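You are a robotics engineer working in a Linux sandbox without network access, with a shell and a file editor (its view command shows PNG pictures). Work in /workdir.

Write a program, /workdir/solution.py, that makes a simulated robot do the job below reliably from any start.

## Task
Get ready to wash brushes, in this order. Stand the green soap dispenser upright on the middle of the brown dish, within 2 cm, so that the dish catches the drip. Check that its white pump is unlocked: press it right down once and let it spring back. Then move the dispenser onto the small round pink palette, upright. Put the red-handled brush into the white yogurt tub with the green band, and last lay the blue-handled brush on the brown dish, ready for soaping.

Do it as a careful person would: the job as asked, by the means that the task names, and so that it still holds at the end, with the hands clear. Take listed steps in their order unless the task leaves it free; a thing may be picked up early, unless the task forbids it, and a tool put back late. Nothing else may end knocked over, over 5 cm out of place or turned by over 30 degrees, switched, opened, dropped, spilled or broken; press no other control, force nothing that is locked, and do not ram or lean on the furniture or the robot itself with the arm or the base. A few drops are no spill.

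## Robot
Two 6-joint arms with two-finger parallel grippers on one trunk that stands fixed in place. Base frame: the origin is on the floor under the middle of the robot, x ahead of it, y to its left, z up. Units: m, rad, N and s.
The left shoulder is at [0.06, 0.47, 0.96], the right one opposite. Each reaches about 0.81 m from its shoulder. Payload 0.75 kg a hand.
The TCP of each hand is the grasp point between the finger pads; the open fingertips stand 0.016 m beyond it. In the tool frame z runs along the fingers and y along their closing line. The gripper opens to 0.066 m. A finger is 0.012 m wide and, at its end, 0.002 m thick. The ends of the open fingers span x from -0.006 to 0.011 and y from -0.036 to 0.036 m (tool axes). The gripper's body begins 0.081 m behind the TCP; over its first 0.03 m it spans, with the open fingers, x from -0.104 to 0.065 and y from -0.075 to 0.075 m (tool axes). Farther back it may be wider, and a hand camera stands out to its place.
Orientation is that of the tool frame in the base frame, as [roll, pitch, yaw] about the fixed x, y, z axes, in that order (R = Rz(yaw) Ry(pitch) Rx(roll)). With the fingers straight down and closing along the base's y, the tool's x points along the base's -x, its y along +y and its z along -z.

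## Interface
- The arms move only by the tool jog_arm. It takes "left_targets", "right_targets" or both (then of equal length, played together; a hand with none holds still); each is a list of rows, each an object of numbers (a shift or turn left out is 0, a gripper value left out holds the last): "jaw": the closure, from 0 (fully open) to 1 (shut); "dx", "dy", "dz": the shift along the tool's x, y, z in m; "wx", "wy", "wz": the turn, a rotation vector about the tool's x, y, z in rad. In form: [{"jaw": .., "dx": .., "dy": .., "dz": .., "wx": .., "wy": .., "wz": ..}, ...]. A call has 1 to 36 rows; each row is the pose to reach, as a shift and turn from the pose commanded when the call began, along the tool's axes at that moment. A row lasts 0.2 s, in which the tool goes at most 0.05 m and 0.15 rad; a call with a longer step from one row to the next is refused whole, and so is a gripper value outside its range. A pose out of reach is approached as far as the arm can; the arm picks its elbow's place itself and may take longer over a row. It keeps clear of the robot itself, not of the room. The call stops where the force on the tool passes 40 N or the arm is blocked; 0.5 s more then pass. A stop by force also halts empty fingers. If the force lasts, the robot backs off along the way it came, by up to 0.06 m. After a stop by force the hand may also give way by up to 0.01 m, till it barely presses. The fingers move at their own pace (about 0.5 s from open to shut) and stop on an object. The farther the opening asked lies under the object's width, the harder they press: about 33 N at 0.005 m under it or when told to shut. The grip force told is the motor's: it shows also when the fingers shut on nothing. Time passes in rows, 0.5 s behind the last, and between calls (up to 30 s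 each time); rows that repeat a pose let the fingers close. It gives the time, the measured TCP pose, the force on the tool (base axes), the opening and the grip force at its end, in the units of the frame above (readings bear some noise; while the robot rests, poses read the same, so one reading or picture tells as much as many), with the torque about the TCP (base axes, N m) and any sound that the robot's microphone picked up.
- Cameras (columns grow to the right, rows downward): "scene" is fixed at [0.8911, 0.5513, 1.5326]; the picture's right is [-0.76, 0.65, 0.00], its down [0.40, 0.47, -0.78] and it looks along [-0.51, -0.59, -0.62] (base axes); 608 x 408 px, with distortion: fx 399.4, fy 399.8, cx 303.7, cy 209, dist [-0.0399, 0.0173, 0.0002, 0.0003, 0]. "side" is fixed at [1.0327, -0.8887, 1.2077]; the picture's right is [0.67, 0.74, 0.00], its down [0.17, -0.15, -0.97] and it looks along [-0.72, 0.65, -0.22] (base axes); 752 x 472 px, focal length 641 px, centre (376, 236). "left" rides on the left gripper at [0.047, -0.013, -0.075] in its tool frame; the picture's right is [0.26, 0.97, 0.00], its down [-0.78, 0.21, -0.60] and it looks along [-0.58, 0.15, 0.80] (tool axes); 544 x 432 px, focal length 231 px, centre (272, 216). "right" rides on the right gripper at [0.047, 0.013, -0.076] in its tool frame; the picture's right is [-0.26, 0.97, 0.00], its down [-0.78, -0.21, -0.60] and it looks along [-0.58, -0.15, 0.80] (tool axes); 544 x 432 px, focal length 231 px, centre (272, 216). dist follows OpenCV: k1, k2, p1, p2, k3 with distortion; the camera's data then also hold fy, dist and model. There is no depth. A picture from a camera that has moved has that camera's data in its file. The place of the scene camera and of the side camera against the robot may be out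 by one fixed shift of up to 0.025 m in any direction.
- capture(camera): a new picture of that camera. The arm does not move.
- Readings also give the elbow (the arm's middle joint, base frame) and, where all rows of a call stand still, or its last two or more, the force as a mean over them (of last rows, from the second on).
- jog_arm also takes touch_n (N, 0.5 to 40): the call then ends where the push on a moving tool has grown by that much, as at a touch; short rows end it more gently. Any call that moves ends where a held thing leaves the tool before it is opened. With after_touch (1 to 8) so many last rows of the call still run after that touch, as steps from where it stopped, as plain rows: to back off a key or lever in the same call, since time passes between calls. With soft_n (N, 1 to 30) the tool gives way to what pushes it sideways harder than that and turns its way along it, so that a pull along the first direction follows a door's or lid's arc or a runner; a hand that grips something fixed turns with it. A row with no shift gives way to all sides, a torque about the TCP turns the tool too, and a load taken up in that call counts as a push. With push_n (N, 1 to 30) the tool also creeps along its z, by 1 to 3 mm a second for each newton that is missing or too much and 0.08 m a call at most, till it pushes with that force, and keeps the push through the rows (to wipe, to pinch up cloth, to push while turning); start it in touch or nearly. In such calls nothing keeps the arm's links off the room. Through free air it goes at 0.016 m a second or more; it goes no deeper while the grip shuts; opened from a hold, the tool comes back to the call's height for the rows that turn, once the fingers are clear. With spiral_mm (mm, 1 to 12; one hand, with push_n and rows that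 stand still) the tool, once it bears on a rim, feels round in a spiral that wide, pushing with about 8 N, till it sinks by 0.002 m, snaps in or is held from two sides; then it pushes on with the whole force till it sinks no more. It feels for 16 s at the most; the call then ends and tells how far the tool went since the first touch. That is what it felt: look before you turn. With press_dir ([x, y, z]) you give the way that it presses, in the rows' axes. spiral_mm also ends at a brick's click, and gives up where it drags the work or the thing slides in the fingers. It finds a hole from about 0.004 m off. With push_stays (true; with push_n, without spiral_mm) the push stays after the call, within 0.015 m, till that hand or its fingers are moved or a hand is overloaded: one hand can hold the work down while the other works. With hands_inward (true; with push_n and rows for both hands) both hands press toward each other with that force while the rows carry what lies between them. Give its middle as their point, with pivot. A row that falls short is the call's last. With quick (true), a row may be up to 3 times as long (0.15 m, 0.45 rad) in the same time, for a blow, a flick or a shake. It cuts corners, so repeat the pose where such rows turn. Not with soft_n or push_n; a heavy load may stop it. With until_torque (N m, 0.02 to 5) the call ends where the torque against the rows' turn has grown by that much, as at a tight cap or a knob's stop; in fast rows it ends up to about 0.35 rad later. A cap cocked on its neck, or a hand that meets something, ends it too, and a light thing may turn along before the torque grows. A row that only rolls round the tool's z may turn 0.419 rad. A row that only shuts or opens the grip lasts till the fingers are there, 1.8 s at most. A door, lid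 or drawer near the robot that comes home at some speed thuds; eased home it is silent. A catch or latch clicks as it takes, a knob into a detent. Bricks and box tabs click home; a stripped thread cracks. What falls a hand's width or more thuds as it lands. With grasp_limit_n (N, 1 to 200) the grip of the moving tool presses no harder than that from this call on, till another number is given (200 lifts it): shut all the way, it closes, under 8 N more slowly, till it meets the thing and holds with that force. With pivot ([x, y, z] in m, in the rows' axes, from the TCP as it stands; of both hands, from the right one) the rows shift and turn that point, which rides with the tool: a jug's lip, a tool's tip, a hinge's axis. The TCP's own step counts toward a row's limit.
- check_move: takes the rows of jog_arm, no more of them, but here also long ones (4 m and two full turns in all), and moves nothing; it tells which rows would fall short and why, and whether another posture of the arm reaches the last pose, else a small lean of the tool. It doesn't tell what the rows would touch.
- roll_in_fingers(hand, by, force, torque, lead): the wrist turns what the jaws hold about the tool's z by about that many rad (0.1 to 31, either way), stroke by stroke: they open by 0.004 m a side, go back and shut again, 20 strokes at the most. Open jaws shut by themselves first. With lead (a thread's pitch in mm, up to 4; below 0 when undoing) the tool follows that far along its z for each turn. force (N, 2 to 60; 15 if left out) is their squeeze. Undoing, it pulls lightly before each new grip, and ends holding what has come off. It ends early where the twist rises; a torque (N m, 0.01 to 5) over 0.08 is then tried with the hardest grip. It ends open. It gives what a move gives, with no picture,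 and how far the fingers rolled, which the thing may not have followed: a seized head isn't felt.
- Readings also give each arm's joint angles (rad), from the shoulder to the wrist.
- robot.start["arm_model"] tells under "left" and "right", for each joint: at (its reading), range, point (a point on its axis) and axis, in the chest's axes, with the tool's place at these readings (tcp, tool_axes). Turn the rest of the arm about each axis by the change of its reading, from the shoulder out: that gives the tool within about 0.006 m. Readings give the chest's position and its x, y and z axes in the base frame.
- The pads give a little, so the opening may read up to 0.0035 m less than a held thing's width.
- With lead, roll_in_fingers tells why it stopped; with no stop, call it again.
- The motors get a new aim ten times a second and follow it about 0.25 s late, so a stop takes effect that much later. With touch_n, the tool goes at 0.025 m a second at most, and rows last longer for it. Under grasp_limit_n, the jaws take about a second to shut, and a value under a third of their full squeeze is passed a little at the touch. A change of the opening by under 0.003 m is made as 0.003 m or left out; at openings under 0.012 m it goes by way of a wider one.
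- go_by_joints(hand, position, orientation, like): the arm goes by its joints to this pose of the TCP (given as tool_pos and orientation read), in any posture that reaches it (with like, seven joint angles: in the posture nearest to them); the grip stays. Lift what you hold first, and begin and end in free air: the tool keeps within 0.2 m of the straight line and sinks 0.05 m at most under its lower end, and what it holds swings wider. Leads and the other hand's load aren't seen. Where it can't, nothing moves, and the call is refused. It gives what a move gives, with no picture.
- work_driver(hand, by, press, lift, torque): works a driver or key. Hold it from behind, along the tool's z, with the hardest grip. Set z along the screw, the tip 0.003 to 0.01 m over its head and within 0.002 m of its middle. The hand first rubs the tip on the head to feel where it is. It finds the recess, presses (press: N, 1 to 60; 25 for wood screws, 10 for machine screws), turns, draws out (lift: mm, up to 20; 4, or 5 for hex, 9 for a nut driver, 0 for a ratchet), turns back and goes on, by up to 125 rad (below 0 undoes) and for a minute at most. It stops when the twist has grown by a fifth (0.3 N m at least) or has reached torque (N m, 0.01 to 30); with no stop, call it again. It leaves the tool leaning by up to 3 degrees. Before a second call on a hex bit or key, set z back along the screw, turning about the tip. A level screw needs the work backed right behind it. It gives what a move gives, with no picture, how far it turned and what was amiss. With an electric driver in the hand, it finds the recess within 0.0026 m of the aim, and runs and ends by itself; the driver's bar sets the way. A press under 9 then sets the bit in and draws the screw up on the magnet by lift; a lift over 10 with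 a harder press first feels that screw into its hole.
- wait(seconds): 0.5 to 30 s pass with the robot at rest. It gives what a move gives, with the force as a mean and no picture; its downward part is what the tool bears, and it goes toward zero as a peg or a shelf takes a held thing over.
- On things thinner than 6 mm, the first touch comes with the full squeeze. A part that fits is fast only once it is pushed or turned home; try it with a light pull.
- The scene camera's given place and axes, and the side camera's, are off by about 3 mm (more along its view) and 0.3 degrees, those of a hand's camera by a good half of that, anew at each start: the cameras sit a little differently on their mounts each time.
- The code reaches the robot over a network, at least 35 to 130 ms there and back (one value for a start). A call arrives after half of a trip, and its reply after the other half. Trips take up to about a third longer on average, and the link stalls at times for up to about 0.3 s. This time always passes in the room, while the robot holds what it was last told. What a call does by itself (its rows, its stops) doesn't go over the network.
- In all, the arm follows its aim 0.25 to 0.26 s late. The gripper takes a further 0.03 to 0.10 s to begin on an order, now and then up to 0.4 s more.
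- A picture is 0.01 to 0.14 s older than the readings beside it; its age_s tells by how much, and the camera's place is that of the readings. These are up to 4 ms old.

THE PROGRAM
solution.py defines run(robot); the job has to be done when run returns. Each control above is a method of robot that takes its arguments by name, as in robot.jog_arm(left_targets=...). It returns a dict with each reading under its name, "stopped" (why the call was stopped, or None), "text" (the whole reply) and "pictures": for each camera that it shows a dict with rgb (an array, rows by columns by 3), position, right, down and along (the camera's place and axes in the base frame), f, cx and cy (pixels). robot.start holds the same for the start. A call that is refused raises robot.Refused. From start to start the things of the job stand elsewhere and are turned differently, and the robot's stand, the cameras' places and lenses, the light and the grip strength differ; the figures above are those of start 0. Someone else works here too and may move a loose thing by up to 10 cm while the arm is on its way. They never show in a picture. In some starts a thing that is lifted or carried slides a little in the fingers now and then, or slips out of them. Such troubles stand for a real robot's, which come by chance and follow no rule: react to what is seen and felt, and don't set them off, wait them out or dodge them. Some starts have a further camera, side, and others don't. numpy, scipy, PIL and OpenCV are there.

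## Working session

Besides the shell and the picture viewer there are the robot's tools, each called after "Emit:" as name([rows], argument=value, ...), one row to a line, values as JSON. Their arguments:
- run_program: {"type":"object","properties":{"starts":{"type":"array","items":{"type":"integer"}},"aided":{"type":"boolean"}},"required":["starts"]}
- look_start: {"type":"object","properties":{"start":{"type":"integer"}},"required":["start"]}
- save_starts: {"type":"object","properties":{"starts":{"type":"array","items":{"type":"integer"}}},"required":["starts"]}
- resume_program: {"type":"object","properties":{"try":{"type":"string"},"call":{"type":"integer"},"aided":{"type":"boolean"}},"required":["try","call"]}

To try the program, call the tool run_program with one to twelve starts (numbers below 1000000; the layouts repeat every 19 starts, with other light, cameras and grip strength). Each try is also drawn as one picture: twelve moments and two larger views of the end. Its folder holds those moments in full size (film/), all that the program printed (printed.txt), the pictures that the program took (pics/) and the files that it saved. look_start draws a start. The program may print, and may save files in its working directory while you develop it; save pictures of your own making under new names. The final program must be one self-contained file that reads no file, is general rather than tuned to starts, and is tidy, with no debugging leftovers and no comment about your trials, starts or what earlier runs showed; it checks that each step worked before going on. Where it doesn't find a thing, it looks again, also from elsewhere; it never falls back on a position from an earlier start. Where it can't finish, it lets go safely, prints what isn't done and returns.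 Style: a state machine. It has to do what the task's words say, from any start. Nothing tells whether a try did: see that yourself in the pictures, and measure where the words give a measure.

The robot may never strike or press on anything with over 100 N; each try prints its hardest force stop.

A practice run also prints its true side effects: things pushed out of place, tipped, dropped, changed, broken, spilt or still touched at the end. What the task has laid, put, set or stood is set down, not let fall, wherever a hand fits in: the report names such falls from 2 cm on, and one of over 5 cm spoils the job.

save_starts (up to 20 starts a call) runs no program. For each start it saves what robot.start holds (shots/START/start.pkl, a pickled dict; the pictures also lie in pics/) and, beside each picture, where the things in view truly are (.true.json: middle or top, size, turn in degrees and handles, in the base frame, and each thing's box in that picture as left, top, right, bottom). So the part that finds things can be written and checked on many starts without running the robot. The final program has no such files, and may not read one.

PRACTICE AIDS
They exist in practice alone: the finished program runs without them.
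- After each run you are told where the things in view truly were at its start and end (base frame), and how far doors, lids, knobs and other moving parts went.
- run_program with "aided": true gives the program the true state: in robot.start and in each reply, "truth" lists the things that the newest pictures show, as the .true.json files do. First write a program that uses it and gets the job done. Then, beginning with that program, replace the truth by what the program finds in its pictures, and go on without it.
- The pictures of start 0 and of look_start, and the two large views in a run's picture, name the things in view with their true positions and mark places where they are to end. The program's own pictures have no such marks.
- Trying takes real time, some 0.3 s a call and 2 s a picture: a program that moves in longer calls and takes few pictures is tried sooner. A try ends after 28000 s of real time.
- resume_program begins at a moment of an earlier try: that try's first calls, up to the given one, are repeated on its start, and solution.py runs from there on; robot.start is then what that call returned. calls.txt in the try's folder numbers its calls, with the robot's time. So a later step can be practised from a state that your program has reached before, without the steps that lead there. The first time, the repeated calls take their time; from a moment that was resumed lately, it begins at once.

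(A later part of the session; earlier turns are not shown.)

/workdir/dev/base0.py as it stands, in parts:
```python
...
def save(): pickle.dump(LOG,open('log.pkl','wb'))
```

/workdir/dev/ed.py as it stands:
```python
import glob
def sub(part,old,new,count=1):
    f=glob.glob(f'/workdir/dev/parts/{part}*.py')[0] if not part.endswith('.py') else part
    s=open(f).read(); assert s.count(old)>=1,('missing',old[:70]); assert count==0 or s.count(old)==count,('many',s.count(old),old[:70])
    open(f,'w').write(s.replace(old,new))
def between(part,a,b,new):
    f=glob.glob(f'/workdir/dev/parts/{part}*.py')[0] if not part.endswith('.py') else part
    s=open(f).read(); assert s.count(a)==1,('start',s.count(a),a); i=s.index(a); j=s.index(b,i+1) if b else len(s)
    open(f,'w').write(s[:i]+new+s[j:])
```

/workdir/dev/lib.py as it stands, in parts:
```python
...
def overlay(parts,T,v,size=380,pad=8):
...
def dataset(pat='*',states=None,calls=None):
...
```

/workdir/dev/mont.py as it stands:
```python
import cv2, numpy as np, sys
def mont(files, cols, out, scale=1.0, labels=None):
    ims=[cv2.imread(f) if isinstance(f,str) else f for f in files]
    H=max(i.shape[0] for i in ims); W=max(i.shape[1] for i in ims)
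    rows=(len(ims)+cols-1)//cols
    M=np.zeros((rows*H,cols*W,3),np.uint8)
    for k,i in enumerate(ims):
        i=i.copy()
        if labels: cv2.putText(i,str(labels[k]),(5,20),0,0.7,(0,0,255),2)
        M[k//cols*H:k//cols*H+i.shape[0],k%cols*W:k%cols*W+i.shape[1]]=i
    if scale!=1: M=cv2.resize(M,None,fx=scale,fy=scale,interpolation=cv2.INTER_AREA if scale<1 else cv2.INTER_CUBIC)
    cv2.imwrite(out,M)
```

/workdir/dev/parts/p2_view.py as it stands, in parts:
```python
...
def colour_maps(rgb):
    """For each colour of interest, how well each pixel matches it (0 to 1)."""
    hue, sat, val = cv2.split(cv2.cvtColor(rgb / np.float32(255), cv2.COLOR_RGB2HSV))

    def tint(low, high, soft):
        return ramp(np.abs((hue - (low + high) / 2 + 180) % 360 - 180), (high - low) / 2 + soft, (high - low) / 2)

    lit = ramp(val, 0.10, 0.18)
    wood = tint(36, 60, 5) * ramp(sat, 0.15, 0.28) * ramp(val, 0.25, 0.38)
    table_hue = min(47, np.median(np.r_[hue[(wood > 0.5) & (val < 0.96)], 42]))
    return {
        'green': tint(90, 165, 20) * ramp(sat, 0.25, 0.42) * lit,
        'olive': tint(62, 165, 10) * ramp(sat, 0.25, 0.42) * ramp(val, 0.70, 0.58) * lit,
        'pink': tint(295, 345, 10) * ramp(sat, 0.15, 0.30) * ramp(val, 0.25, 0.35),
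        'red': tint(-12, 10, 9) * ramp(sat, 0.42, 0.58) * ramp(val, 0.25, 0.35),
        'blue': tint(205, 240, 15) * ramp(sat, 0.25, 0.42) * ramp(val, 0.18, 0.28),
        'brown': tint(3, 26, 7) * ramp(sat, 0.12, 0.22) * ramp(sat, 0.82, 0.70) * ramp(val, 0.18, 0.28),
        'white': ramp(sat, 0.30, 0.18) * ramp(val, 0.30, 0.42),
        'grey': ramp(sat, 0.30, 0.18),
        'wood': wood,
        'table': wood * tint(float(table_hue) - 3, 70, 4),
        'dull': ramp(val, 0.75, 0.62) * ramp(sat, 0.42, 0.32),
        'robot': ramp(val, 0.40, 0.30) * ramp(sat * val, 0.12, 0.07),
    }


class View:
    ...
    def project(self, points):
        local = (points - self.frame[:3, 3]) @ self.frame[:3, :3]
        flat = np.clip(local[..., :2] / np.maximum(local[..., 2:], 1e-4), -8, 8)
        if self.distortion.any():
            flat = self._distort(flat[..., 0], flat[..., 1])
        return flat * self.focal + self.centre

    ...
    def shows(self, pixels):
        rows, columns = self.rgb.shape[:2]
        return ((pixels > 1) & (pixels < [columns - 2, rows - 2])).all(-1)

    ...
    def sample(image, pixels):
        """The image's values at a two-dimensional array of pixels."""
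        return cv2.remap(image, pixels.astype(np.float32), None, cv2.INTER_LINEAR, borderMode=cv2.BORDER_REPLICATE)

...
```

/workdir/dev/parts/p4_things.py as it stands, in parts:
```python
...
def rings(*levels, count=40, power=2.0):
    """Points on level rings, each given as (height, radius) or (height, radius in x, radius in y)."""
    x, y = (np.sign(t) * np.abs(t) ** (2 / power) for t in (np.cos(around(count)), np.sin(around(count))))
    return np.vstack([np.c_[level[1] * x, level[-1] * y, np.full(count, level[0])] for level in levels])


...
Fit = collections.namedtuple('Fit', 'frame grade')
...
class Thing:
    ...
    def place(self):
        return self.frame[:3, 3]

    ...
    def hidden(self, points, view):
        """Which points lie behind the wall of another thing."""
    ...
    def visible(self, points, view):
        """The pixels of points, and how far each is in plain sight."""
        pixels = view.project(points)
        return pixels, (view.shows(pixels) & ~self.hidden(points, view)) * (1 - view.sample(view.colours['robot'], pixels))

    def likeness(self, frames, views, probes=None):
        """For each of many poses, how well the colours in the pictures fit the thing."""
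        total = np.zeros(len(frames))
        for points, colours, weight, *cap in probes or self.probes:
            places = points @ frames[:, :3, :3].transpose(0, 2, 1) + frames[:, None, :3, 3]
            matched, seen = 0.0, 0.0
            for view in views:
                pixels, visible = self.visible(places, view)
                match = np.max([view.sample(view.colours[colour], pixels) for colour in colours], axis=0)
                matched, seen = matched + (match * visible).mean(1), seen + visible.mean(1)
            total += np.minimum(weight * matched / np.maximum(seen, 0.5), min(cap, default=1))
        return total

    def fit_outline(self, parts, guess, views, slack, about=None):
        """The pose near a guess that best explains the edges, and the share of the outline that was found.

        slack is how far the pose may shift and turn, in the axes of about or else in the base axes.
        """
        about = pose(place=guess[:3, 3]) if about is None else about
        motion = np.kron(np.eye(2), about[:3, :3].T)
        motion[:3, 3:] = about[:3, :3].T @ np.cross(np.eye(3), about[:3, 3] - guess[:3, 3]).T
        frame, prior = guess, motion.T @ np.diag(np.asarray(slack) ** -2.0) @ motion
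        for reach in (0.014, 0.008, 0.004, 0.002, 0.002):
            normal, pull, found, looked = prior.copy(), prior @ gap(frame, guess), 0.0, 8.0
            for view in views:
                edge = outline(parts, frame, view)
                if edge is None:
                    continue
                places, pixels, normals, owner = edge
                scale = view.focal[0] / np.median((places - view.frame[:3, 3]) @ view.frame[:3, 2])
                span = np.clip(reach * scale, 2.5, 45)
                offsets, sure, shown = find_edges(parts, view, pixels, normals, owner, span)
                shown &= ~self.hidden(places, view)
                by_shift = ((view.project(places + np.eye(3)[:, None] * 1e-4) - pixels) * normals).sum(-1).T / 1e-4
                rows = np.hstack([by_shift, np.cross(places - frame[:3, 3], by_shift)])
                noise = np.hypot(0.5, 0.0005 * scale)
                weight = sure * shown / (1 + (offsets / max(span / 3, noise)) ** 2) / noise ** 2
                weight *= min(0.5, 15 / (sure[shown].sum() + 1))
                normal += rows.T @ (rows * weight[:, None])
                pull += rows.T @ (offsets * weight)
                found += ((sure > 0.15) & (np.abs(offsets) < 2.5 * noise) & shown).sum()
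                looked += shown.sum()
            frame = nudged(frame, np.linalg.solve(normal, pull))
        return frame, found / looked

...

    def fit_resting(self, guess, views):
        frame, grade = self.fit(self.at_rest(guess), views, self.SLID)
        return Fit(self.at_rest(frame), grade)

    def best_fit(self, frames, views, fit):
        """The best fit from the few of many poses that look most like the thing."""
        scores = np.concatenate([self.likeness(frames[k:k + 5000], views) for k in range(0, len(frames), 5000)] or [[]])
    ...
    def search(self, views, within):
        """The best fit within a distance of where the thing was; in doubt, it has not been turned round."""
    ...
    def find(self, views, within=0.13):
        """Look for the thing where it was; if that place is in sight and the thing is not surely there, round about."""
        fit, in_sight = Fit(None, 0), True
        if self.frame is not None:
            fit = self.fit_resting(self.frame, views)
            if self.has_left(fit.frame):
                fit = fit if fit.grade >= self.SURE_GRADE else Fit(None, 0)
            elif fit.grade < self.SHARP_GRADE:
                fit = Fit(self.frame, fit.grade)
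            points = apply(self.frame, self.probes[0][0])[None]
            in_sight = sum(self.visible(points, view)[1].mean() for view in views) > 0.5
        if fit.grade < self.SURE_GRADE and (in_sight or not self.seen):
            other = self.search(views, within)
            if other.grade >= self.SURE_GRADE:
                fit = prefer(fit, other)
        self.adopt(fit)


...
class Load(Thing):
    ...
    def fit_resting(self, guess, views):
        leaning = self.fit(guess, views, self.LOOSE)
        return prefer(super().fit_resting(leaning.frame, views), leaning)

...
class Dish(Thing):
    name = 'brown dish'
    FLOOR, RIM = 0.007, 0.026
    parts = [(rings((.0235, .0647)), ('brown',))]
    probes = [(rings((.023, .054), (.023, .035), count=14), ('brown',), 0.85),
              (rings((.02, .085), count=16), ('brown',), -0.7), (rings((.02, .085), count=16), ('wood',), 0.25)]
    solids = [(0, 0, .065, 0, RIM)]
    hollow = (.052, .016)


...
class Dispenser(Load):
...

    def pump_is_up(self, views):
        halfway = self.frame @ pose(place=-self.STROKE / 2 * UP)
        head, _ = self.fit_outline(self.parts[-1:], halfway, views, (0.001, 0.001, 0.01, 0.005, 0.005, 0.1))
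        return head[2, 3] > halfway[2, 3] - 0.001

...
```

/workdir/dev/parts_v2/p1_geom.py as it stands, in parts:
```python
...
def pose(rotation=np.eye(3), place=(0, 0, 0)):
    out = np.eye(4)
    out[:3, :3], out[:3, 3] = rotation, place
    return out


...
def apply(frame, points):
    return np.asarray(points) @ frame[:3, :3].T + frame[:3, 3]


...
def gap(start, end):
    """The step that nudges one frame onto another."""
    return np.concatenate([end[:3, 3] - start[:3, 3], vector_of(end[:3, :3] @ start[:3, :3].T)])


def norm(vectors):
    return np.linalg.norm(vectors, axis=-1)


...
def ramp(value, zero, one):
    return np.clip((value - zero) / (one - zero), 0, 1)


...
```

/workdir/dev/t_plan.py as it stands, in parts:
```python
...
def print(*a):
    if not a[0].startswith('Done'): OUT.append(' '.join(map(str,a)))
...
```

```bash
cd /workdir/dev; python sm.py 013; python mkset.py 013; awk '$1>=58 && $1<=112' ../runs/013_start18/notes.txt | grep -v "find \(red\|blue\|yog\)" | cut -c1-175 | head -80
```

```text
013_start15 Rtcas|Rp|Rtcas|LtcR?|LtcR?Ltcas|k wall=379 so0.68 yo0.96 br0.82 pi0.75 re0.88 bl1.06
    117:red~0.00
    109 PRINT Setback: TEST drop at 0.062.
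    129 PRINT Setback: TEST drop at 0.055.
013_start16 Rtcas|Lp|Rtcas|LtcR?R?R?R?R?R?R?R?G wall=308 so0.64 yo0.85 br0.75 pi0.92 re0.86 bl0.91
    21:brown~0.58
    101 PRINT Setback: TEST drop at 0.090.
    109 PRINT Setback: no way was found to move the red brush.
    114 PRINT Setback: no way was found to move the red brush.
    119 PRINT Setback: no way was found to move the red brush.
    124 PRINT Setback: no way was found to move the red brush.
    129 PRINT Setback: no way was found to move the red brush.
    134 PRINT Setback: no way was found to move the red brush.
    139 PRINT Setback: no way was found to move the red brush.
013_start17 Rtcas|Rp|Rtcas|LtcR?LtLtcasLtcas|LtcR?LtR?LtR?Ltcas|k wall=568 so0.65 yo0.63 br0.81 pi0.74 re0.64 bl0.71
    25:soap~0.61 30:yogurt~0.57 41:yogurt~0.52 69:yogurt~0.47 69:brown~0.59 73:soap~0.62 78:soap~0.61 112:redERR18@0.88 116:redERR7@0.99 116:blue~0.20 120:redERR7@0.98 120:blue~0.20 124:red~0.00 139:red~0.00 154:redERR11@0.66 160:yogurt~0.54 170:red~0.61 190:red~0.42 206:red~0.42 222:red~0.47 249:redERR8@0.90
    105 PRINT Setback: TEST drop at 0.115.
    179 PRINT Setback: TEST drop at 0.040.
    195 PRINT Setback: the fingers missed the blue brush.
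    211 PRINT Setback: the fingers missed the blue brush.
013_start18 Rtcas?|Rp|RtR?RtR?RtR?RtR?RtR?RtG wall=416 so0.64 yo0.84 br0.62 pi0.91 re0.84 bl1.09
    39:brown~0.56 44:brown~0.59 49:brown~0.58 49:brown~0.58 54:brown~0.53 54:brown~0.53 84:redERR9@1.06 88:yogurtERR10@0.96 88:brown~0.36 92:soapERR56@0.87 100:brown~0.58 105:brown~0.39 109:soapERR56@0.87 117:brown~0.55 121:yogurtERR11@1.00 121:brown~0.44 125:soapERR56@0.88 132:brown~0.58 136:brown~0.42 140:soapERR55@0.86 147:brown~
    94 PRINT Setback: no way was found to move the soap dispenser.
    111 PRINT Setback: no way was found to move the soap dispenser.
    127 PRINT Setback: no way was found to move the soap dispenser.
    142 PRINT Setback: no way was found to move the soap dispenser.
    159 PRINT Setback: no way was found to move the soap dispenser.
    177 PRINT Not done: stand the dispenser on the palette.
    177 PRINT Not done: put the red brush into the tub.
    177 PRINT Not done: lay the blue brush on the dish.
013_start15 28 
013_start16 26 
013_start17 45 
013_start18 31 
59   find soap dispenser 0.95  (537.1 -28.8 855.5) yaw -74 tilt 0.0 err (2.1 4.2 0.5) tyaw 105.0 ttilt 0
59   find brown dish 0.73  (537.5 -26.2 793.0) yaw -1 tilt 0.0 err (0.5 4.8 0.0) tyaw 175.0 ttilt 0
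59   find pink palette 1.11  (356.8 -89.6 786.0) yaw -18 tilt 0.0 err (1.8 4.4 0.0) tyaw -68.0 ttilt 0
59 STATE CHOOSE t=112 cpu=30 wall=168
59 PRINT Done: stand the dispenser on the dish.
59 STATE CHOOSE t=112 cpu=30 wall=168
59   plan right grasp (8.5 -4.9 179.9) [-0.75  0.43 -0.5 ] goal (537.1 -28.8 787.0) [ 0.56  0.82  1.06  1.06  0.76 -1.44] [ 0.56  0.82  1.06  1.06  0.76 -1.44]
59 STATE PRESS t=112 cpu=30 wall=168
60     move l (422.6 90.3 1054.8) miss (-0.9 1.7 1.6 -0.6 0.3 0.0) F [-11.2, 13.2, -5.4] load 0.0 w 0.0661
61     move r (519.6 -98.0 1009.0) miss (0.2 -0.9 -4.9 -8.8 2.3 1.9) F [-13.5, -8.1, 0.0] load 0.0 w 0.0661
64   find soap dispenser 1.02  (537.4 -29.3 855.5) yaw -74 tilt 0.0 err (2.4 3.7 0.5) tyaw 105.0 ttilt 0
64   find brown dish 0.62  (537.5 -26.2 793.0) yaw -1 tilt 0.0 err (0.5 4.8 0.0) tyaw 175.0 ttilt 0
64   find pink palette 1.06  (357.3 -91.7 786.0) yaw -19 tilt 0.0 err (2.3 2.3 0.0) tyaw -68.0 ttilt 0
65     move r (533.7 -40.7 977.8) miss (-1.3 -1.9 -1.1 -7.4 1.1 1.8) F [-16.6, -11.8, 1.0] load 0.0 w 0.0
66     move r (535.2 -38.2 979.7) miss (0.2 0.6 0.7 -0.2 -4.0 2.8) F [-11.7, -8.8, 2.3] load 0.0 w 0.0
67     move r (534.5 -38.5 966.8) miss (-0.5 0.4 -0.2 -0.7 -3.3 4.8) F [4.2, 1.3, 6.0] load 0.0 w 0.0
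68     move r (534.6 -38.2 963.8) miss (-0.4 0.7 -2.1 -1.7 2.4 3.3) F [1.5, 0.2, 9.4] load -4 w 0.0
69     move r (534.4 -38.2 961.0) miss (-0.6 0.6 -1.8 -0.7 4.4 0.4) F [3.8, 1.2, 12.9] load -6 w 0.0
70     move r (534.5 -38.1 958.8) miss (-0.5 0.8 -1.3 -1.8 0.7 1.0) F [-0.4, -0.6, 13.5] load -8 w 0.0
71     move r (535.2 -38.4 957.0) miss (0.2 0.4 -0.8 0.5 -0.7 -4.1) F [4.1, 1.1, 16.3] load -10 w 0.0
72     move r (535.1 -38.2 956.0) miss (0.1 0.6 -0.0 0.4 -0.8 -2.2) F [1.3, 0.4, 17.1] load -12 w 0.0
73     move r (534.9 -38.2 954.6) miss (-0.1 0.7 -0.3 0.9 -1.9 -3.1) F [-2.0, -3.3, 18.4] load -14 w 0.0
74     move r (534.7 -37.9 954.1) miss (-0.3 1.0 0.5 3.8 -1.4 -2.6) F [7.1, 2.6, 23.2] load -16 w 0.0
75     move r (534.2 -37.5 954.2) miss (-0.8 1.4 1.1 7.2 4.8 -0.3) F [-8.8, -4.1, 22.7] load -18 w 0.0
76     move r (534.2 -37.5 954.2) miss (-0.8 1.4 1.1 5.9 -0.9 0.1) F [-1.9, -3.3, 27.6] load -20 w 0.0
77     move r (534.2 -37.6 954.2) miss (-0.8 1.3 1.1 5.0 -5.6 3.2) F [1.7, -0.5, 29.6] load -22 w 0.0
78     move r (534.6 -37.0 954.9) miss (0.4 0.6 0.7 5.9 -4.8 0.7) F [-0.2, 0.0, 18.7] load -11.0 w 0.0
79     move r (535.8 -39.1 980.0) miss (0.8 -0.3 -1.9 -4.8 -3.3 5.2) F [1.1, 1.3, -7.9] load 0.0 w 0.0
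80     grip r 0.0661 0.0 (536.9 -39.2 984.0) [ 0.55  0.82  1.03  1.04  0.78 -1.43]
81     move r (522.2 -97.9 1016.7) miss (0.0 -0.1 -2.5 -3.2 -5.4 -3.3) F [17.6, 9.6, -1.3] load 0.0 w 0.0661
84   find soap dispenser 1.04  (537.2 -29.0 855.5) yaw -74 tilt 0.0 err (2.2 4.0 0.5) tyaw 105.0 ttilt 0
84   find brown dish 0.65  (537.5 -26.2 793.0) yaw -1 tilt 0.0 err (0.5 4.8 0.0) tyaw 175.0 ttilt 0
84   find pink palette 1.09  (357.2 -90.9 786.0) yaw -22 tilt 0.0 err (2.2 3.1 0.0) tyaw -68.0 ttilt 0
84 PRINT Done: press the pump and let it spring back.
84 STATE CHOOSE t=147 cpu=32 wall=212
84   plan right grasp (0.0 0.0 124.7) [ 0.    0.94 -0.34] goal (357.2 -90.9 792.0) [ 0.92  0.92  1.24 -1.84  0.64  2.08] [ 1.28  0.65  1.73 -1.58  1.14  2.3 ]
84 STATE TAKE t=147 cpu=32 wall=212
85     move l (348.2 103.1 1026.3) miss (0.6 0.1 -0.5 2.5 -5.2 -5.5) F [13.5, -11.7, 1.7] load 0.0 w 0.0661
86     move r (473.4 -45.8 933.3) miss (-0.4 1.1 -2.3 2.5 3.7 3.1) F [1.3, 2.8, 5.0] load 0.0 w 0.0661
88   find soap dispenser 0.88  (536.9 -28.6 855.5) yaw -73 tilt 0.0 err (1.9 4.4 0.5) tyaw 105.0 ttilt 0
88   find brown dish 0.36 UNSEEN (537.5 -26.2 793.0) yaw -1 tilt 0.0 err (0.5 4.8 0.0) tyaw 175.0 ttilt 0
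88   find pink palette 0.99  (355.5 -89.9 786.0) yaw -23 tilt 0.0 err (0.5 4.1 0.0) tyaw -68.0 ttilt 0
89     move r (520.8 -33.4 917.6) miss (0.1 0.0 -0.3 4.5 0.3 -0.1) F [-10.5, -12.1, 4.3] load 0.0 w 0.0661
90     move r (536.5 -29.0 912.3) miss (-0.5 -0.4 0.6 3.9 3.9 1.6) F [-11.9, -12.5, 2.6] load 0.0 w 0.0661
92   find soap dispenser 0.87  (497.9 -17.1 798.9) yaw -106 tilt 96.6 err (-37.1 15.9 -56.1) tyaw 105.0 ttilt 0
93     grip r 0.0661 0.3 (536.7 -28.5 912.9) [ 0.92  0.91  1.25 -1.86  0.62  2.09]
94     move r (474.6 -48.3 935.6) miss (0.8 -0.9 -1.4 1.2 4.2 1.5) F [11.4, 13.1, -6.7] load 0.0 w 0.0661
94 STATE CHOOSE t=166 cpu=34 wall=235
94 PRINT Setback: no way was found to move the soap dispenser.
94 STATE RECOVER t=166 cpu=34 wall=235
94 STATE SEARCH t=166 cpu=34 wall=235
95     move r (361.3 -159.5 1080.3) miss (1.3 0.5 0.3 4.3 -5.9 -2.1) F [0.6, 2.0, -7.6] load 0.0 w 0.0661
97     move l (359.5 159.8 1080.5) miss (-0.5 -0.2 0.5 -1.5 -1.3 0.0) F [-12.3, 14.0, -9.5] load 0.0 w 0.0661
100   find soap dispenser 1.04  (537.1 -28.1 855.5) yaw -74 tilt 0.0 err (2.1 4.9 0.5) tyaw 105.0 ttilt 0
100   find brown dish 0.58 UNSEEN (537.5 -26.2 793.0) yaw -1 tilt 0.0 err (0.5 4.8 0.0) tyaw 175.0 ttilt 0
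100   find pink palette 1.17  (356.9 -90.2 786.0) yaw -23 tilt 0.0 err (1.9 3.8 0.0) tyaw -68.0 ttilt 0
100 STATE CHOOSE t=175 cpu=35 wall=248
100   plan right grasp (0.0 0.0 124.7) [ 0.    0.94 -0.34] goal (356.9 -90.2 792.0) [ 0.92  0.92  1.24 -1.85  0.63  2.09] [ 1.28  0.65  1.73 -1.59  1.13  2.31]
100 STATE TAKE t=175 cpu=35 wall=248
102     move l (347.0 105.1 1027.7) miss (-0.2 1.4 0.9 -0.3 -0.4 1.9) F [13.9, -11.2, 2.4] load 0.0 w 0.0661
103     move r (473.3 -46.6 935.6) miss (-0.6 0.1 -0.1 4.6 3.9 2.7) F [1.2, 1.8, 4.8] load 0.0 w 0.0661
105   find soap dispenser 0.88  (536.9 -28.8 855.5) yaw -73 tilt 0.0 err (1.9 4.2 0.5) tyaw 105.0 ttilt 0
105   find brown dish 0.39 UNSEEN (537.5 -26.2 793.0) yaw -1 tilt 0.0 err (0.5 4.8 0.0) tyaw 175.0 ttilt 0
105   find pink palette 1.00  (355.5 -89.8 786.0) yaw -24 tilt 0.0 err (0.5 4.2 0.0) tyaw -68.0 ttilt 0
106     move r (521.6 -33.6 917.7) miss (0.9 0.2 -0.2 1.7 1.8 1.2) F [-9.7, -13.0, 2.7] load 0.0 w 0.0661
107     move r (536.4 -29.3 911.0) miss (-0.5 -0.5 -0.7 0.1 -1.2 -1.1) F [-11.7, -12.3, 4.4] load 0.0 w 0.0661
109   find soap dispenser 0.87  (501.5 -17.4 798.9) yaw -105 tilt 95.7 err (-33.5 15.6 -56.1) tyaw 105.0 ttilt 0
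110     grip r 0.0661 0.0 (536.8 -29.1 911.2) [ 0.91  0.91  1.26 -1.89  0.62  2.12]
111     move r (475.0 -49.1 934.2) miss (1.1 -0.4 -0.8 2.1 3.6 -1.5) F [11.8, 12.7, -7.1] load 0.0 w 0.0661
111 STATE CHOOSE t=196 cpu=37 wall=274
111 PRINT Setback: no way was found to move the soap dispenser.
111 STATE RECOVER t=196 cpu=37 wall=274
111 STATE SEARCH t=196 cpu=37 wall=274
112     move r (360.0 -158.8 1081.2) miss (0.0 1.2 1.2 0.3 -0.6 1.5) F [-0.9, -0.3, -8.7] load 0.0 w 0.0661
```

```bash
cd /workdir/dev; cat > c5.py <<'E'
exec(open('lib.py').read())
ims=[];lab=[]
for run,l,J,V in dataset('013*18',calls=[87,91,98]):
    for k in ([0] if l['call']==91 else [2]):
        t=J.things[k]; F=t.frame
        f=t.fit_resting(F,V); fr,sh=t.fit_outline(t.parts,F,V,t.SLID)
        print(l['call'],t.name,round(f.grade,2),'share %.2f like %.2f'%(sh,t.likeness(fr[None],V)[0]),[round(float(t.likeness(fr[None],V,[p])[0]),2) for p in t.probes])
        for v in V: ims.append(overlay(t.parts,fr,v)); lab.append(f"{l['call']} {v.camera}")
        if k==0:
            o=t.search(V,.13); print(o.grade,t.likeness(o.frame[None],V))
            for v in V: ims.append(overlay(t.parts,o.frame,v)); lab.append('false')
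mont(ims,3,'/workdir/view/a.png',labels=lab)
E
python c5.py
```

```text
87 brown dish 0.35 share 0.27 like 0.31 [0.06, 0.0, 0.25]
91 soap dispenser 0.58 share 0.22 like 0.76 [0.39, 0.21, 0.23, -0.05, -0.03]
0.874393109511584 [0.9573]
98 brown dish 0.57 share 0.50 like 0.46 [0.21, 0.0, 0.25]
```

View /workdir/view/a.png

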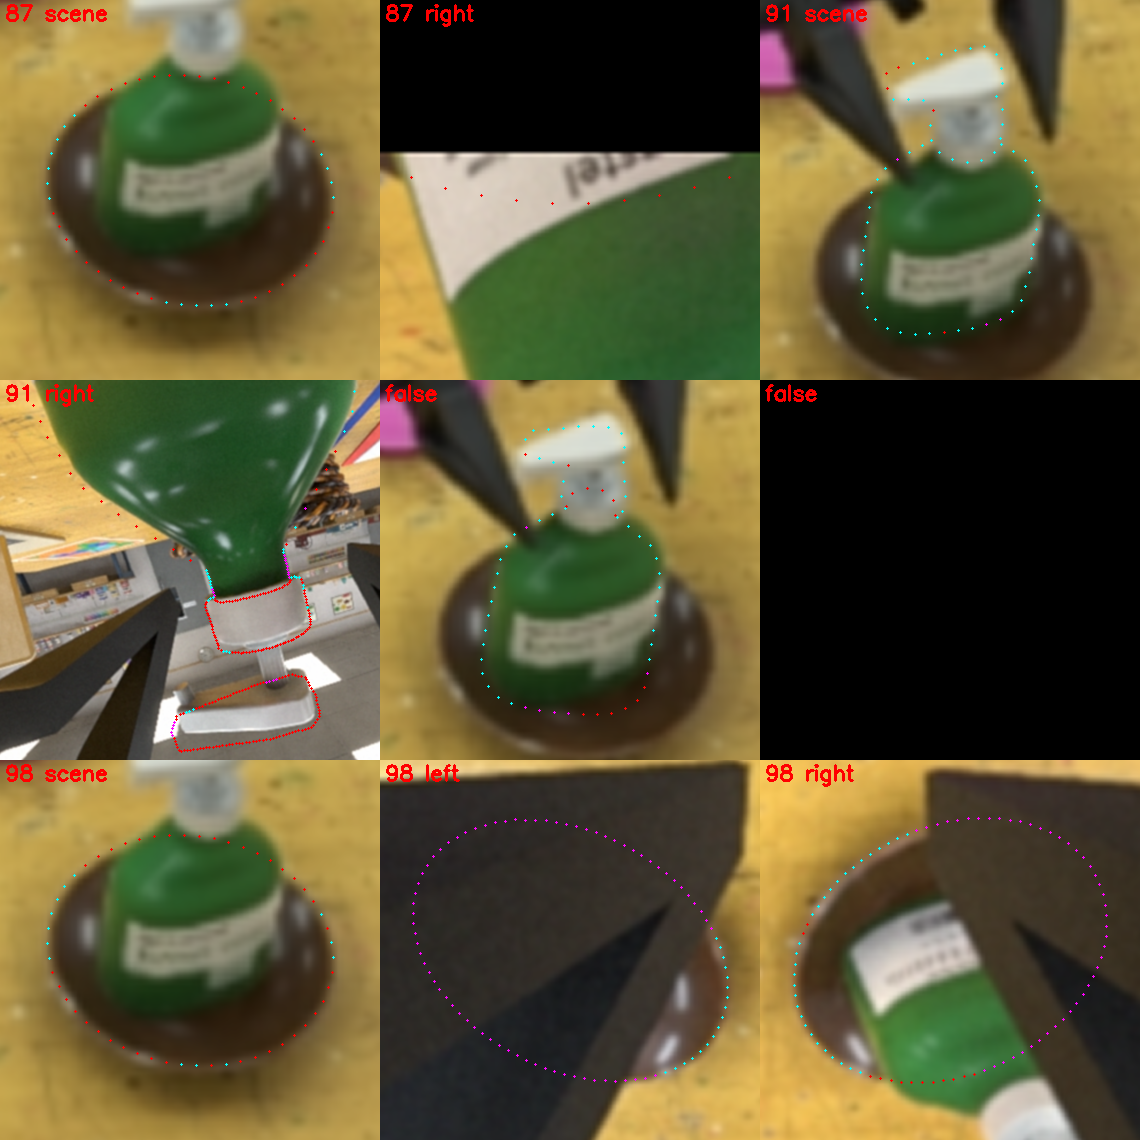

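```bash
cd /workdir/dev; cat e3.py; cat > c6.py <<'E'
exec(open('lib.py').read())
R=[]
for run,l,J,V in dataset('01[0-3]*',states=['CA','TA','SE','PR']):
    for v in V:
        H=cv2.cvtColor(v.rgb/np.float32(255),cv2.COLOR_RGB2HSV); m=v.colours['table']>.5
        if m.sum()<500: continue
        tb=np.median(H[m],0); tb[0]=min(47,np.median(np.r_[H[...,0][(v.colours['wood']>.5)&(H[...,2]<.96)],42]))
        t=J.things[2]
        if t.frame is None: continue
        P=apply(t.frame,t.probes[0][0])[None]; px=v.project(P); ok=(v.shows(px)&~t.hidden(P,v))[0]; rb=v.sample(v.colours['robot'],px)[0]
        c=cv2.cvtColor(v.sample(v.rgb,px)/np.float32(255),cv2.COLOR_RGB2HSV)[0]
        ok&=rb<.999
        if ok.sum()>10: R.append(np.r_[tb,np.median(c[ok],0),v.sample(v.colours['brown'],px)[0][ok].mean(),rb[ok].mean(),v.camera=='scene'])
R=np.array(R); np.save('o1.npy',R); np.set_printoptions(precision=2)
print(len(R)); print(np.percentile(np.c_[R,R[:,3]-R[:,0],R[:,5]/R[:,2]],[1,5,25,50,75,95,99],axis=0))
print(R[R[:,6]<.45][::6])
E
time python c6.py
```

```text
"""True grades against best false grades."""
exec(open('lib.py').read())
ks=eval(sys.argv[1]); R={k:[] for k in ks}
for run,l,J,V in dataset(sys.argv[2] if len(sys.argv)>2 else '*'):
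  for k in ks:
    t=J.things[k]
    if t.frame is None or l['state']=='CALIBRATE' or l['truth'][NAMES[k]]['tilt']>3 or abs(t.at_rest(t.frame)[2,3]-t.place[2])>.005: continue
    T=t.frame; fit=t.fit_resting(T,V); vis=sum(t.visible(apply(T,t.probes[0][0])[None],v)[1].mean() for v in V)
    F=t.candidates(V); d=norm(F[:,:2,3]-T[:2,3])
    def ff(g,v):
        f=t.fit_resting(g,v); return f if norm(f.frame[:2,3]-T[:2,3])>.03 else Fit(f.frame,0)
    fa=t.best_fit(F[d>(.11 if k>3 else .06)],V,ff); se=t.best_fit(F,V,t.fit_resting)
    R[k].append((f"{run[1:3]}s{run[9:]}:{l['call']}",fit.grade,apart(fit.frame,T,.05*(k in(0,4,5))),vis,fa.grade,se.grade,1 if se.frame is None else apart(se.frame,T,.05*(k in(0,4,5))),fit.frame[2,2]<.99999))
for k in ks:
    A=np.array([r[1:] for r in R[k]]); P=lambda a,p:np.round(np.percentile(a,p),2)
    print(NAMES[k],len(A),'true',P(A[A[:,2]>.5,0],[0,2,10,50]),'err',P(A[:,1]*1e3,[50,90,99,100]),'false',P(A[:,3],[50,90,98,100]),'search',P(A[A[:,2]>.5,4],[0,2,10,50]),'lean',A[:,6].sum())
    print('  low',[(r[0],round(float(r[1]),2),round(float(r[3]),1)) for r in sorted(R[k],key=lambda r:r[1])[:5]])
    print('  false',[(r[0],round(float(r[4]),2)) for r in sorted(R[k],key=lambda r:-r[4])[:4]])
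    print('  wrong',[(r[0],round(float(r[5]),2),round(r[6]*1e3)) for r in R[k] if r[6]>.008 and r[5]>.6][:8],flush=True)
542
[[ 38.12   0.32   0.7   19.72   0.31   0.21   0.06   0.     0.   -22.61   0.28]
 [ 38.18   0.5    0.76  20.55   0.36   0.25   0.2    0.     0.   -22.03   0.32]
 [ 39.9    0.55   0.84  21.85   0.41   0.41   0.62   0.     0.   -20.07   0.48]
 [ 41.74   0.58   0.89  23.14   0.46   0.51   0.88   0.     0.   -18.4    0.59]
 [ 43.26   0.6    0.95  24.54   0.49   0.56   0.94   0.04   1.   -16.04   0.61]
 [ 45.16   0.63   0.99  35.5    0.58   0.61   1.     0.23   1.    -6.55   0.66]
 [ 45.78   0.65   0.99  37.54   0.62   0.65   1.     0.29   1.    -4.25   0.72]]
[[40.4   0.51  0.82 28.16  0.5   0.3   0.44  0.01  0.  ]
 [40.48  0.6   0.91 36.44  0.44  0.33  0.21  0.05  1.  ]
 [39.53  0.62  0.78 32.05  0.65  0.24  0.22  0.03  1.  ]
 [44.16  0.56  0.74 31.21  0.44  0.25  0.25  0.27  0.  ]
 [39.78  0.6   0.91 29.73  0.58  0.32  0.44  0.    1.  ]
 [45.3   0.57  0.88 33.35  0.53  0.33  0.28  0.01  0.  ]
 [38.18  0.63  0.96 33.38  0.49  0.35  0.25  0.06  1.  ]
 [43.53  0.57  0.77 34.68  0.59  0.22  0.12  0.24  1.  ]
 [43.4   0.57  0.76 37.47  0.57  0.2   0.07  0.31  1.  ]
 [43.42  0.57  0.76 37.48  0.58  0.21  0.04  0.22  1.  ]
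 [43.44  0.57  0.76 37.58  0.58  0.22  0.05  0.23  1.  ]
 [43.45  0.57  0.76 37.15  0.57  0.22  0.06  0.23  1.  ]]
real	0m31.808s
user	0m30.285s
sys	0m2.053s
```

```bash
cd /workdir/dev; (timeout 570 python e3.py "[0]" '01[0-3]*' > o1 2>&1 & timeout 570 python e3.py "[2,1]" '01[0-3]*' > o2 2>&1; wait); cat o1 o2
```

```text
soap dispenser 285 true [0.58 0.62 0.75 0.92] err [ 4.22  6.26 12.99 15.97] false [0.51 0.66 0.71 0.75] search [0.56 0.61 0.73 0.92] lean 1.0
  low [('13s18:91', 0.58, 2.0), ('13s18:26', 0.6, 2.0), ('13s18:156', 0.6, 2.0), ('13s18:108', 0.61, 2.0), ('13s17:72', 0.62, 1.1)]
  false [('13s18:108', 0.75), ('13s18:91', 0.74), ('11s10:114', 0.73), ('13s18:139', 0.72)]
  wrong [('10s1:20', 0.65, 335), ('10s1:62', 0.61, 232), ('10s1:77', 0.61, 365), ('10s5:35', 0.64, 250), ('10s7:111', 0.77, 68), ('11s10:64', 0.66, 248), ('11s10:84', 0.85, 8), ('11s10:104', 0.84, 107)]
glazed dish 337 true [0.51 0.56 0.82 1.07] err [ 3.44  4.83  6.69 29.76] false [0.46 0.6  0.64 0.76] search [0.43 0.48 0.82 1.09] lean 0.0
  low [('13s16:24', 0.21, 0.1), ('12s16:24', 0.22, 0.1), ('13s18:91', 0.3, 0.4), ('13s18:108', 0.3, 0.4), ('13s18:156', 0.32, 0.5)]
  false [('13s18:42', 0.76), ('11s13:128', 0.69), ('11s13:119', 0.66), ('13s17:147', 0.66)]
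  wrong [('10s5:63', 0.62, 222), ('13s17:68', 0.63, 238), ('13s18:42', 0.76, 683), ('13s18:87', 0.6, 682), ('13s18:104', 0.64, 669), ('13s18:151', 0.61, 670)]
yogurt tub 337 true [0.34 0.6  0.74 0.93] err [ 3.84  6.34 13.13 14.11] false [0.48 0.56 0.6  0.63] search [0.46 0.58 0.74 0.93] lean 0.0
  low [('13s17:226', 0.34, 0.9), ('13s17:175', 0.45, 0.9), ('13s17:68', 0.46, 1.9), ('13s17:159', 0.53, 0.6), ('13s17:39', 0.57, 2.5)]
  false [('11s14:81', 0.63), ('11s11:35', 0.62), ('11s11:20', 0.61), ('10s7:62', 0.61)]
  wrong [('10s1:62', 0.89, 9), ('10s5:63', 0.77, 8), ('11s11:20', 0.8, 8), ('13s15:79', 0.95, 13), ('13s16:73', 0.83, 17), ('13s17:72', 0.61, 14), ('13s17:163', 0.64, 12), ('13s18:87', 0.96, 12)]
```

```bash
cd /workdir/dev; cat > x.py <<'E'
from ed import *
sub('p2',"""        'white': ramp""","""        'umber': tint(3, 42, 8) * ramp(sat, 0.32, 0.44) * ramp(val, 0.42, 0.34) * lit,
        'white': ramp""")
sub('p4',"""    parts = [(rings((.0235, .0647)), ('brown',))]
    probes = [(rings((.023, .054), (.023, .035), count=14), ('brown',), 0.85),
              (rings((.02, .085), count=16), ('brown',), -0.7), (rings((.02, .085), count=16), ('wood',), 0.25)]
""","""    SHADES = ('brown', 'umber')
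    parts = [(rings((.0235, .0647)), SHADES)]
    probes = [(rings((.023, .054), (.023, .035), count=14), SHADES, 0.85),
              (rings((.02, .085), count=16), SHADES, -0.7), (rings((.02, .085), count=16), ('wood',), 0.25)]
""")
sub('p4',"prior @ gap(frame, guess), 0.0, 8.0","prior @ gap(frame, guess), 0.0, 0.06")
sub('p4',"""                found += ((sure > 0.15) & (np.abs(offsets) < 2.5 * noise) & shown).sum()
                looked += shown.sum()
""","""                found += ((sure > 0.15) & (np.abs(offsets) < 2.5 * noise) & shown).sum() / (shown.sum() + 40)
                looked += shown.sum() / (shown.sum() + 40)
""")
sub('p4',"""    def likeness(self""",'''    def sightings(self, frame, views):
        """How many pictures would show the thing in a pose."""
        return sum(self.visible(apply(frame, self.probes[0][0])[None], view)[1].mean() for view in views)

    def likeness(self''')
sub('p4',"""            points = apply(self.frame, self.probes[0][0])[None]
            in_sight = sum(self.visible(points, view)[1].mean() for view in views) > 0.5
""","""            in_sight = self.sightings(self.frame, views) > 0.5
""")
sub('p4',"""    def pump_is_up(""",'''    def fit_resting(self, guess, views):
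        """To a single camera, a standing dispenser looks much like one that lies farther off."""
        frame, grade = super().fit_resting(guess, views)
        return Fit(frame, grade - 0.3 * (frame[2, 2] < 0.7 and self.sightings(frame, views) < 1.5))

    def pump_is_up(''')
E
python x.py; (timeout 570 python e3.py "[0]" '01[0-3]*' > o1 2>&1 & timeout 570 python e3.py "[2,1]" '01[0-3]*' > o2 2>&1; wait); cat o1 o2
```

```text
soap dispenser 285 true [0.63 0.67 0.77 0.92] err [ 4.22  6.26 12.99 15.97] false [0.4  0.57 0.66 0.73] search [0.32 0.58 0.72 0.93] lean 2.0
  low [('11s13:148', 0.63, 1.0), ('11s13:139', 0.64, 1.0), ('13s18:91', 0.65, 2.0), ('13s17:72', 0.66, 1.1), ('13s18:26', 0.66, 2.0)]
  false [('11s10:130', 0.73), ('11s13:111', 0.7), ('13s16:73', 0.69), ('13s16:97', 0.67)]
  wrong [('10s1:20', 0.65, 335), ('10s5:35', 0.61, 250), ('10s7:111', 0.77, 68), ('11s10:64', 0.65, 276), ('11s10:84', 0.86, 8), ('11s10:104', 0.77, 36), ('11s10:130', 0.94, 145), ('11s12:103', 0.78, 153)]
glazed dish 337 true [0.73 0.85 0.94 1.09] err [3.46 5.33 6.96 8.19] false [0.6  0.74 0.83 0.86] search [0.73 0.86 0.94 1.1 ] lean 0.0
  low [('12s16:24', 0.35, 0.1), ('13s16:24', 0.41, 0.1), ('12s16:20', 0.68, 0.1), ('13s16:20', 0.69, 0.2), ('13s18:52', 0.73, 1.4)]
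  false [('13s16:24', 0.86), ('13s16:93', 0.86), ('13s16:73', 0.84), ('11s12:110', 0.84)]
  wrong [('12s16:20', 0.74, 414), ('12s16:24', 0.78, 416), ('13s16:20', 0.74, 425), ('13s16:24', 0.86, 416), ('13s17:72', 0.87, 8)]
yogurt tub 337 true [0.36 0.62 0.74 0.94] err [ 3.84  6.34 13.13 14.11] false [0.49 0.57 0.61 0.66] search [0.46 0.61 0.75 0.94] lean 0.0
  low [('13s17:226', 0.36, 0.9), ('13s17:175', 0.46, 0.9), ('13s17:68', 0.49, 1.9), ('13s17:159', 0.55, 0.6), ('13s17:28', 0.58, 1.8)]
  false [('11s14:81', 0.66), ('11s11:20', 0.65), ('11s11:35', 0.65), ('11s11:26', 0.64)]
  wrong [('10s1:62', 0.89, 9), ('10s5:63', 0.77, 8), ('11s11:20', 0.81, 8), ('13s15:79', 0.95, 13), ('13s16:73', 0.84, 17), ('13s17:72', 0.61, 14), ('13s17:163', 0.64, 12), ('13s18:87', 0.98, 12)]
```

```bash
cd /workdir/dev; cat e4.py; cat > c7.py <<'E'
exec(open('lib.py').read())
R=[]
for run,l,J,V in dataset('01[0-3]*'):
    t=J.things[2]
    if t.frame is None or norm(J.things[0].place[:2]-t.place[:2])<.05: continue
    R.append((t.fit_resting(t.frame,V).grade,t.sightings(t.frame,V),f"{run[1:3]}s{run[9:]}:{l['call']}"))
R=[r for r in R if r[1]>.5]; print(np.percentile([r[0] for r in R],[0,2,10,50]),[(round(r[0],2),r[2]) for r in sorted(R)[:6]])
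E
python c7.py | sed 's/np.float64//g'; python e4.py 2:13s16:24:f 2:13s16:93:f 2:11s12:110:f 0:11s10:130:s 0:11s12:103:s
```

```text
exec(open('lib.py').read())
ims=[];lab=[]
for a in sys.argv[1:]:
    k,run,call,mode=a.split(':'); k=int(k)
    for run,l,J,V in dataset('0'+run.replace('s','_start'),calls=[int(call)]):
        t=J.things[k]; T=t.frame; F=t.candidates(V); d=norm(F[:,:2,3]-T[:2,3])
        def ff(g,v):
            f=t.fit_resting(g,v); return f if norm(f.frame[:2,3]-T[:2,3])>.03 else Fit(f.frame,0)
        f=t.best_fit(F[d>(.11 if k>3 else .06)],V,ff) if mode=='f' else t.best_fit(F,V,t.fit_resting) if mode=='s' else t.fit_resting(T,V)
        print(a,'%.2f'%f.grade,f.frame[:3,3],gap(T,f.frame),[round(float(t.likeness(f.frame[None],V,[p])[0]),2) for p in t.probes])
        for v in V:
            if outline(t.parts,f.frame,v) is not None: ims.append(overlay(t.parts,f.frame,v,300,20)); lab.append(a+v.camera[0])
mont(ims,5,'/workdir/view/a.png',labels=lab)
[0.7707 0.8654 0.9516 1.1036] [((0.77), '13s17:193'), ((0.82), '13s17:209'), ((0.83), '11s10:136'), ((0.84), '11s12:137'), ((0.84), '13s15:145'), ((0.84), '13s17:226')]
2:13s16:24:f 0.86 [ 0.8428 -0.0095  0.78  ] [ 0.4158 -0.0045  0.      0.      0.     -0.0168] [0.7, -0.0, 0.24]
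2:13s16:93:f 0.86 [ 0.8435 -0.0081  0.78  ] [ 0.4165 -0.0031  0.      0.      0.     -0.0065] [0.66, -0.01, 0.22]
2:11s12:110:f 0.84 [ 0.8456 -0.0608  0.78  ] [ 0.2526  0.0302  0.      0.      0.     -0.0129] [0.72, -0.04, 0.2]
0:11s10:130:s 0.94 [ 0.3472 -0.0208  0.792 ] [-0.0058 -0.0018 -0.0005  0.      0.     -2.8969] [0.44, 0.22, 0.25, -0.06, -0.04]
0:11s12:103:s 0.78 [ 0.436  -0.2338  0.792 ] [-0.003   0.0012 -0.0005  0.      0.     -3.0497] [0.43, 0.17, 0.19, -0.06, -0.03]
```

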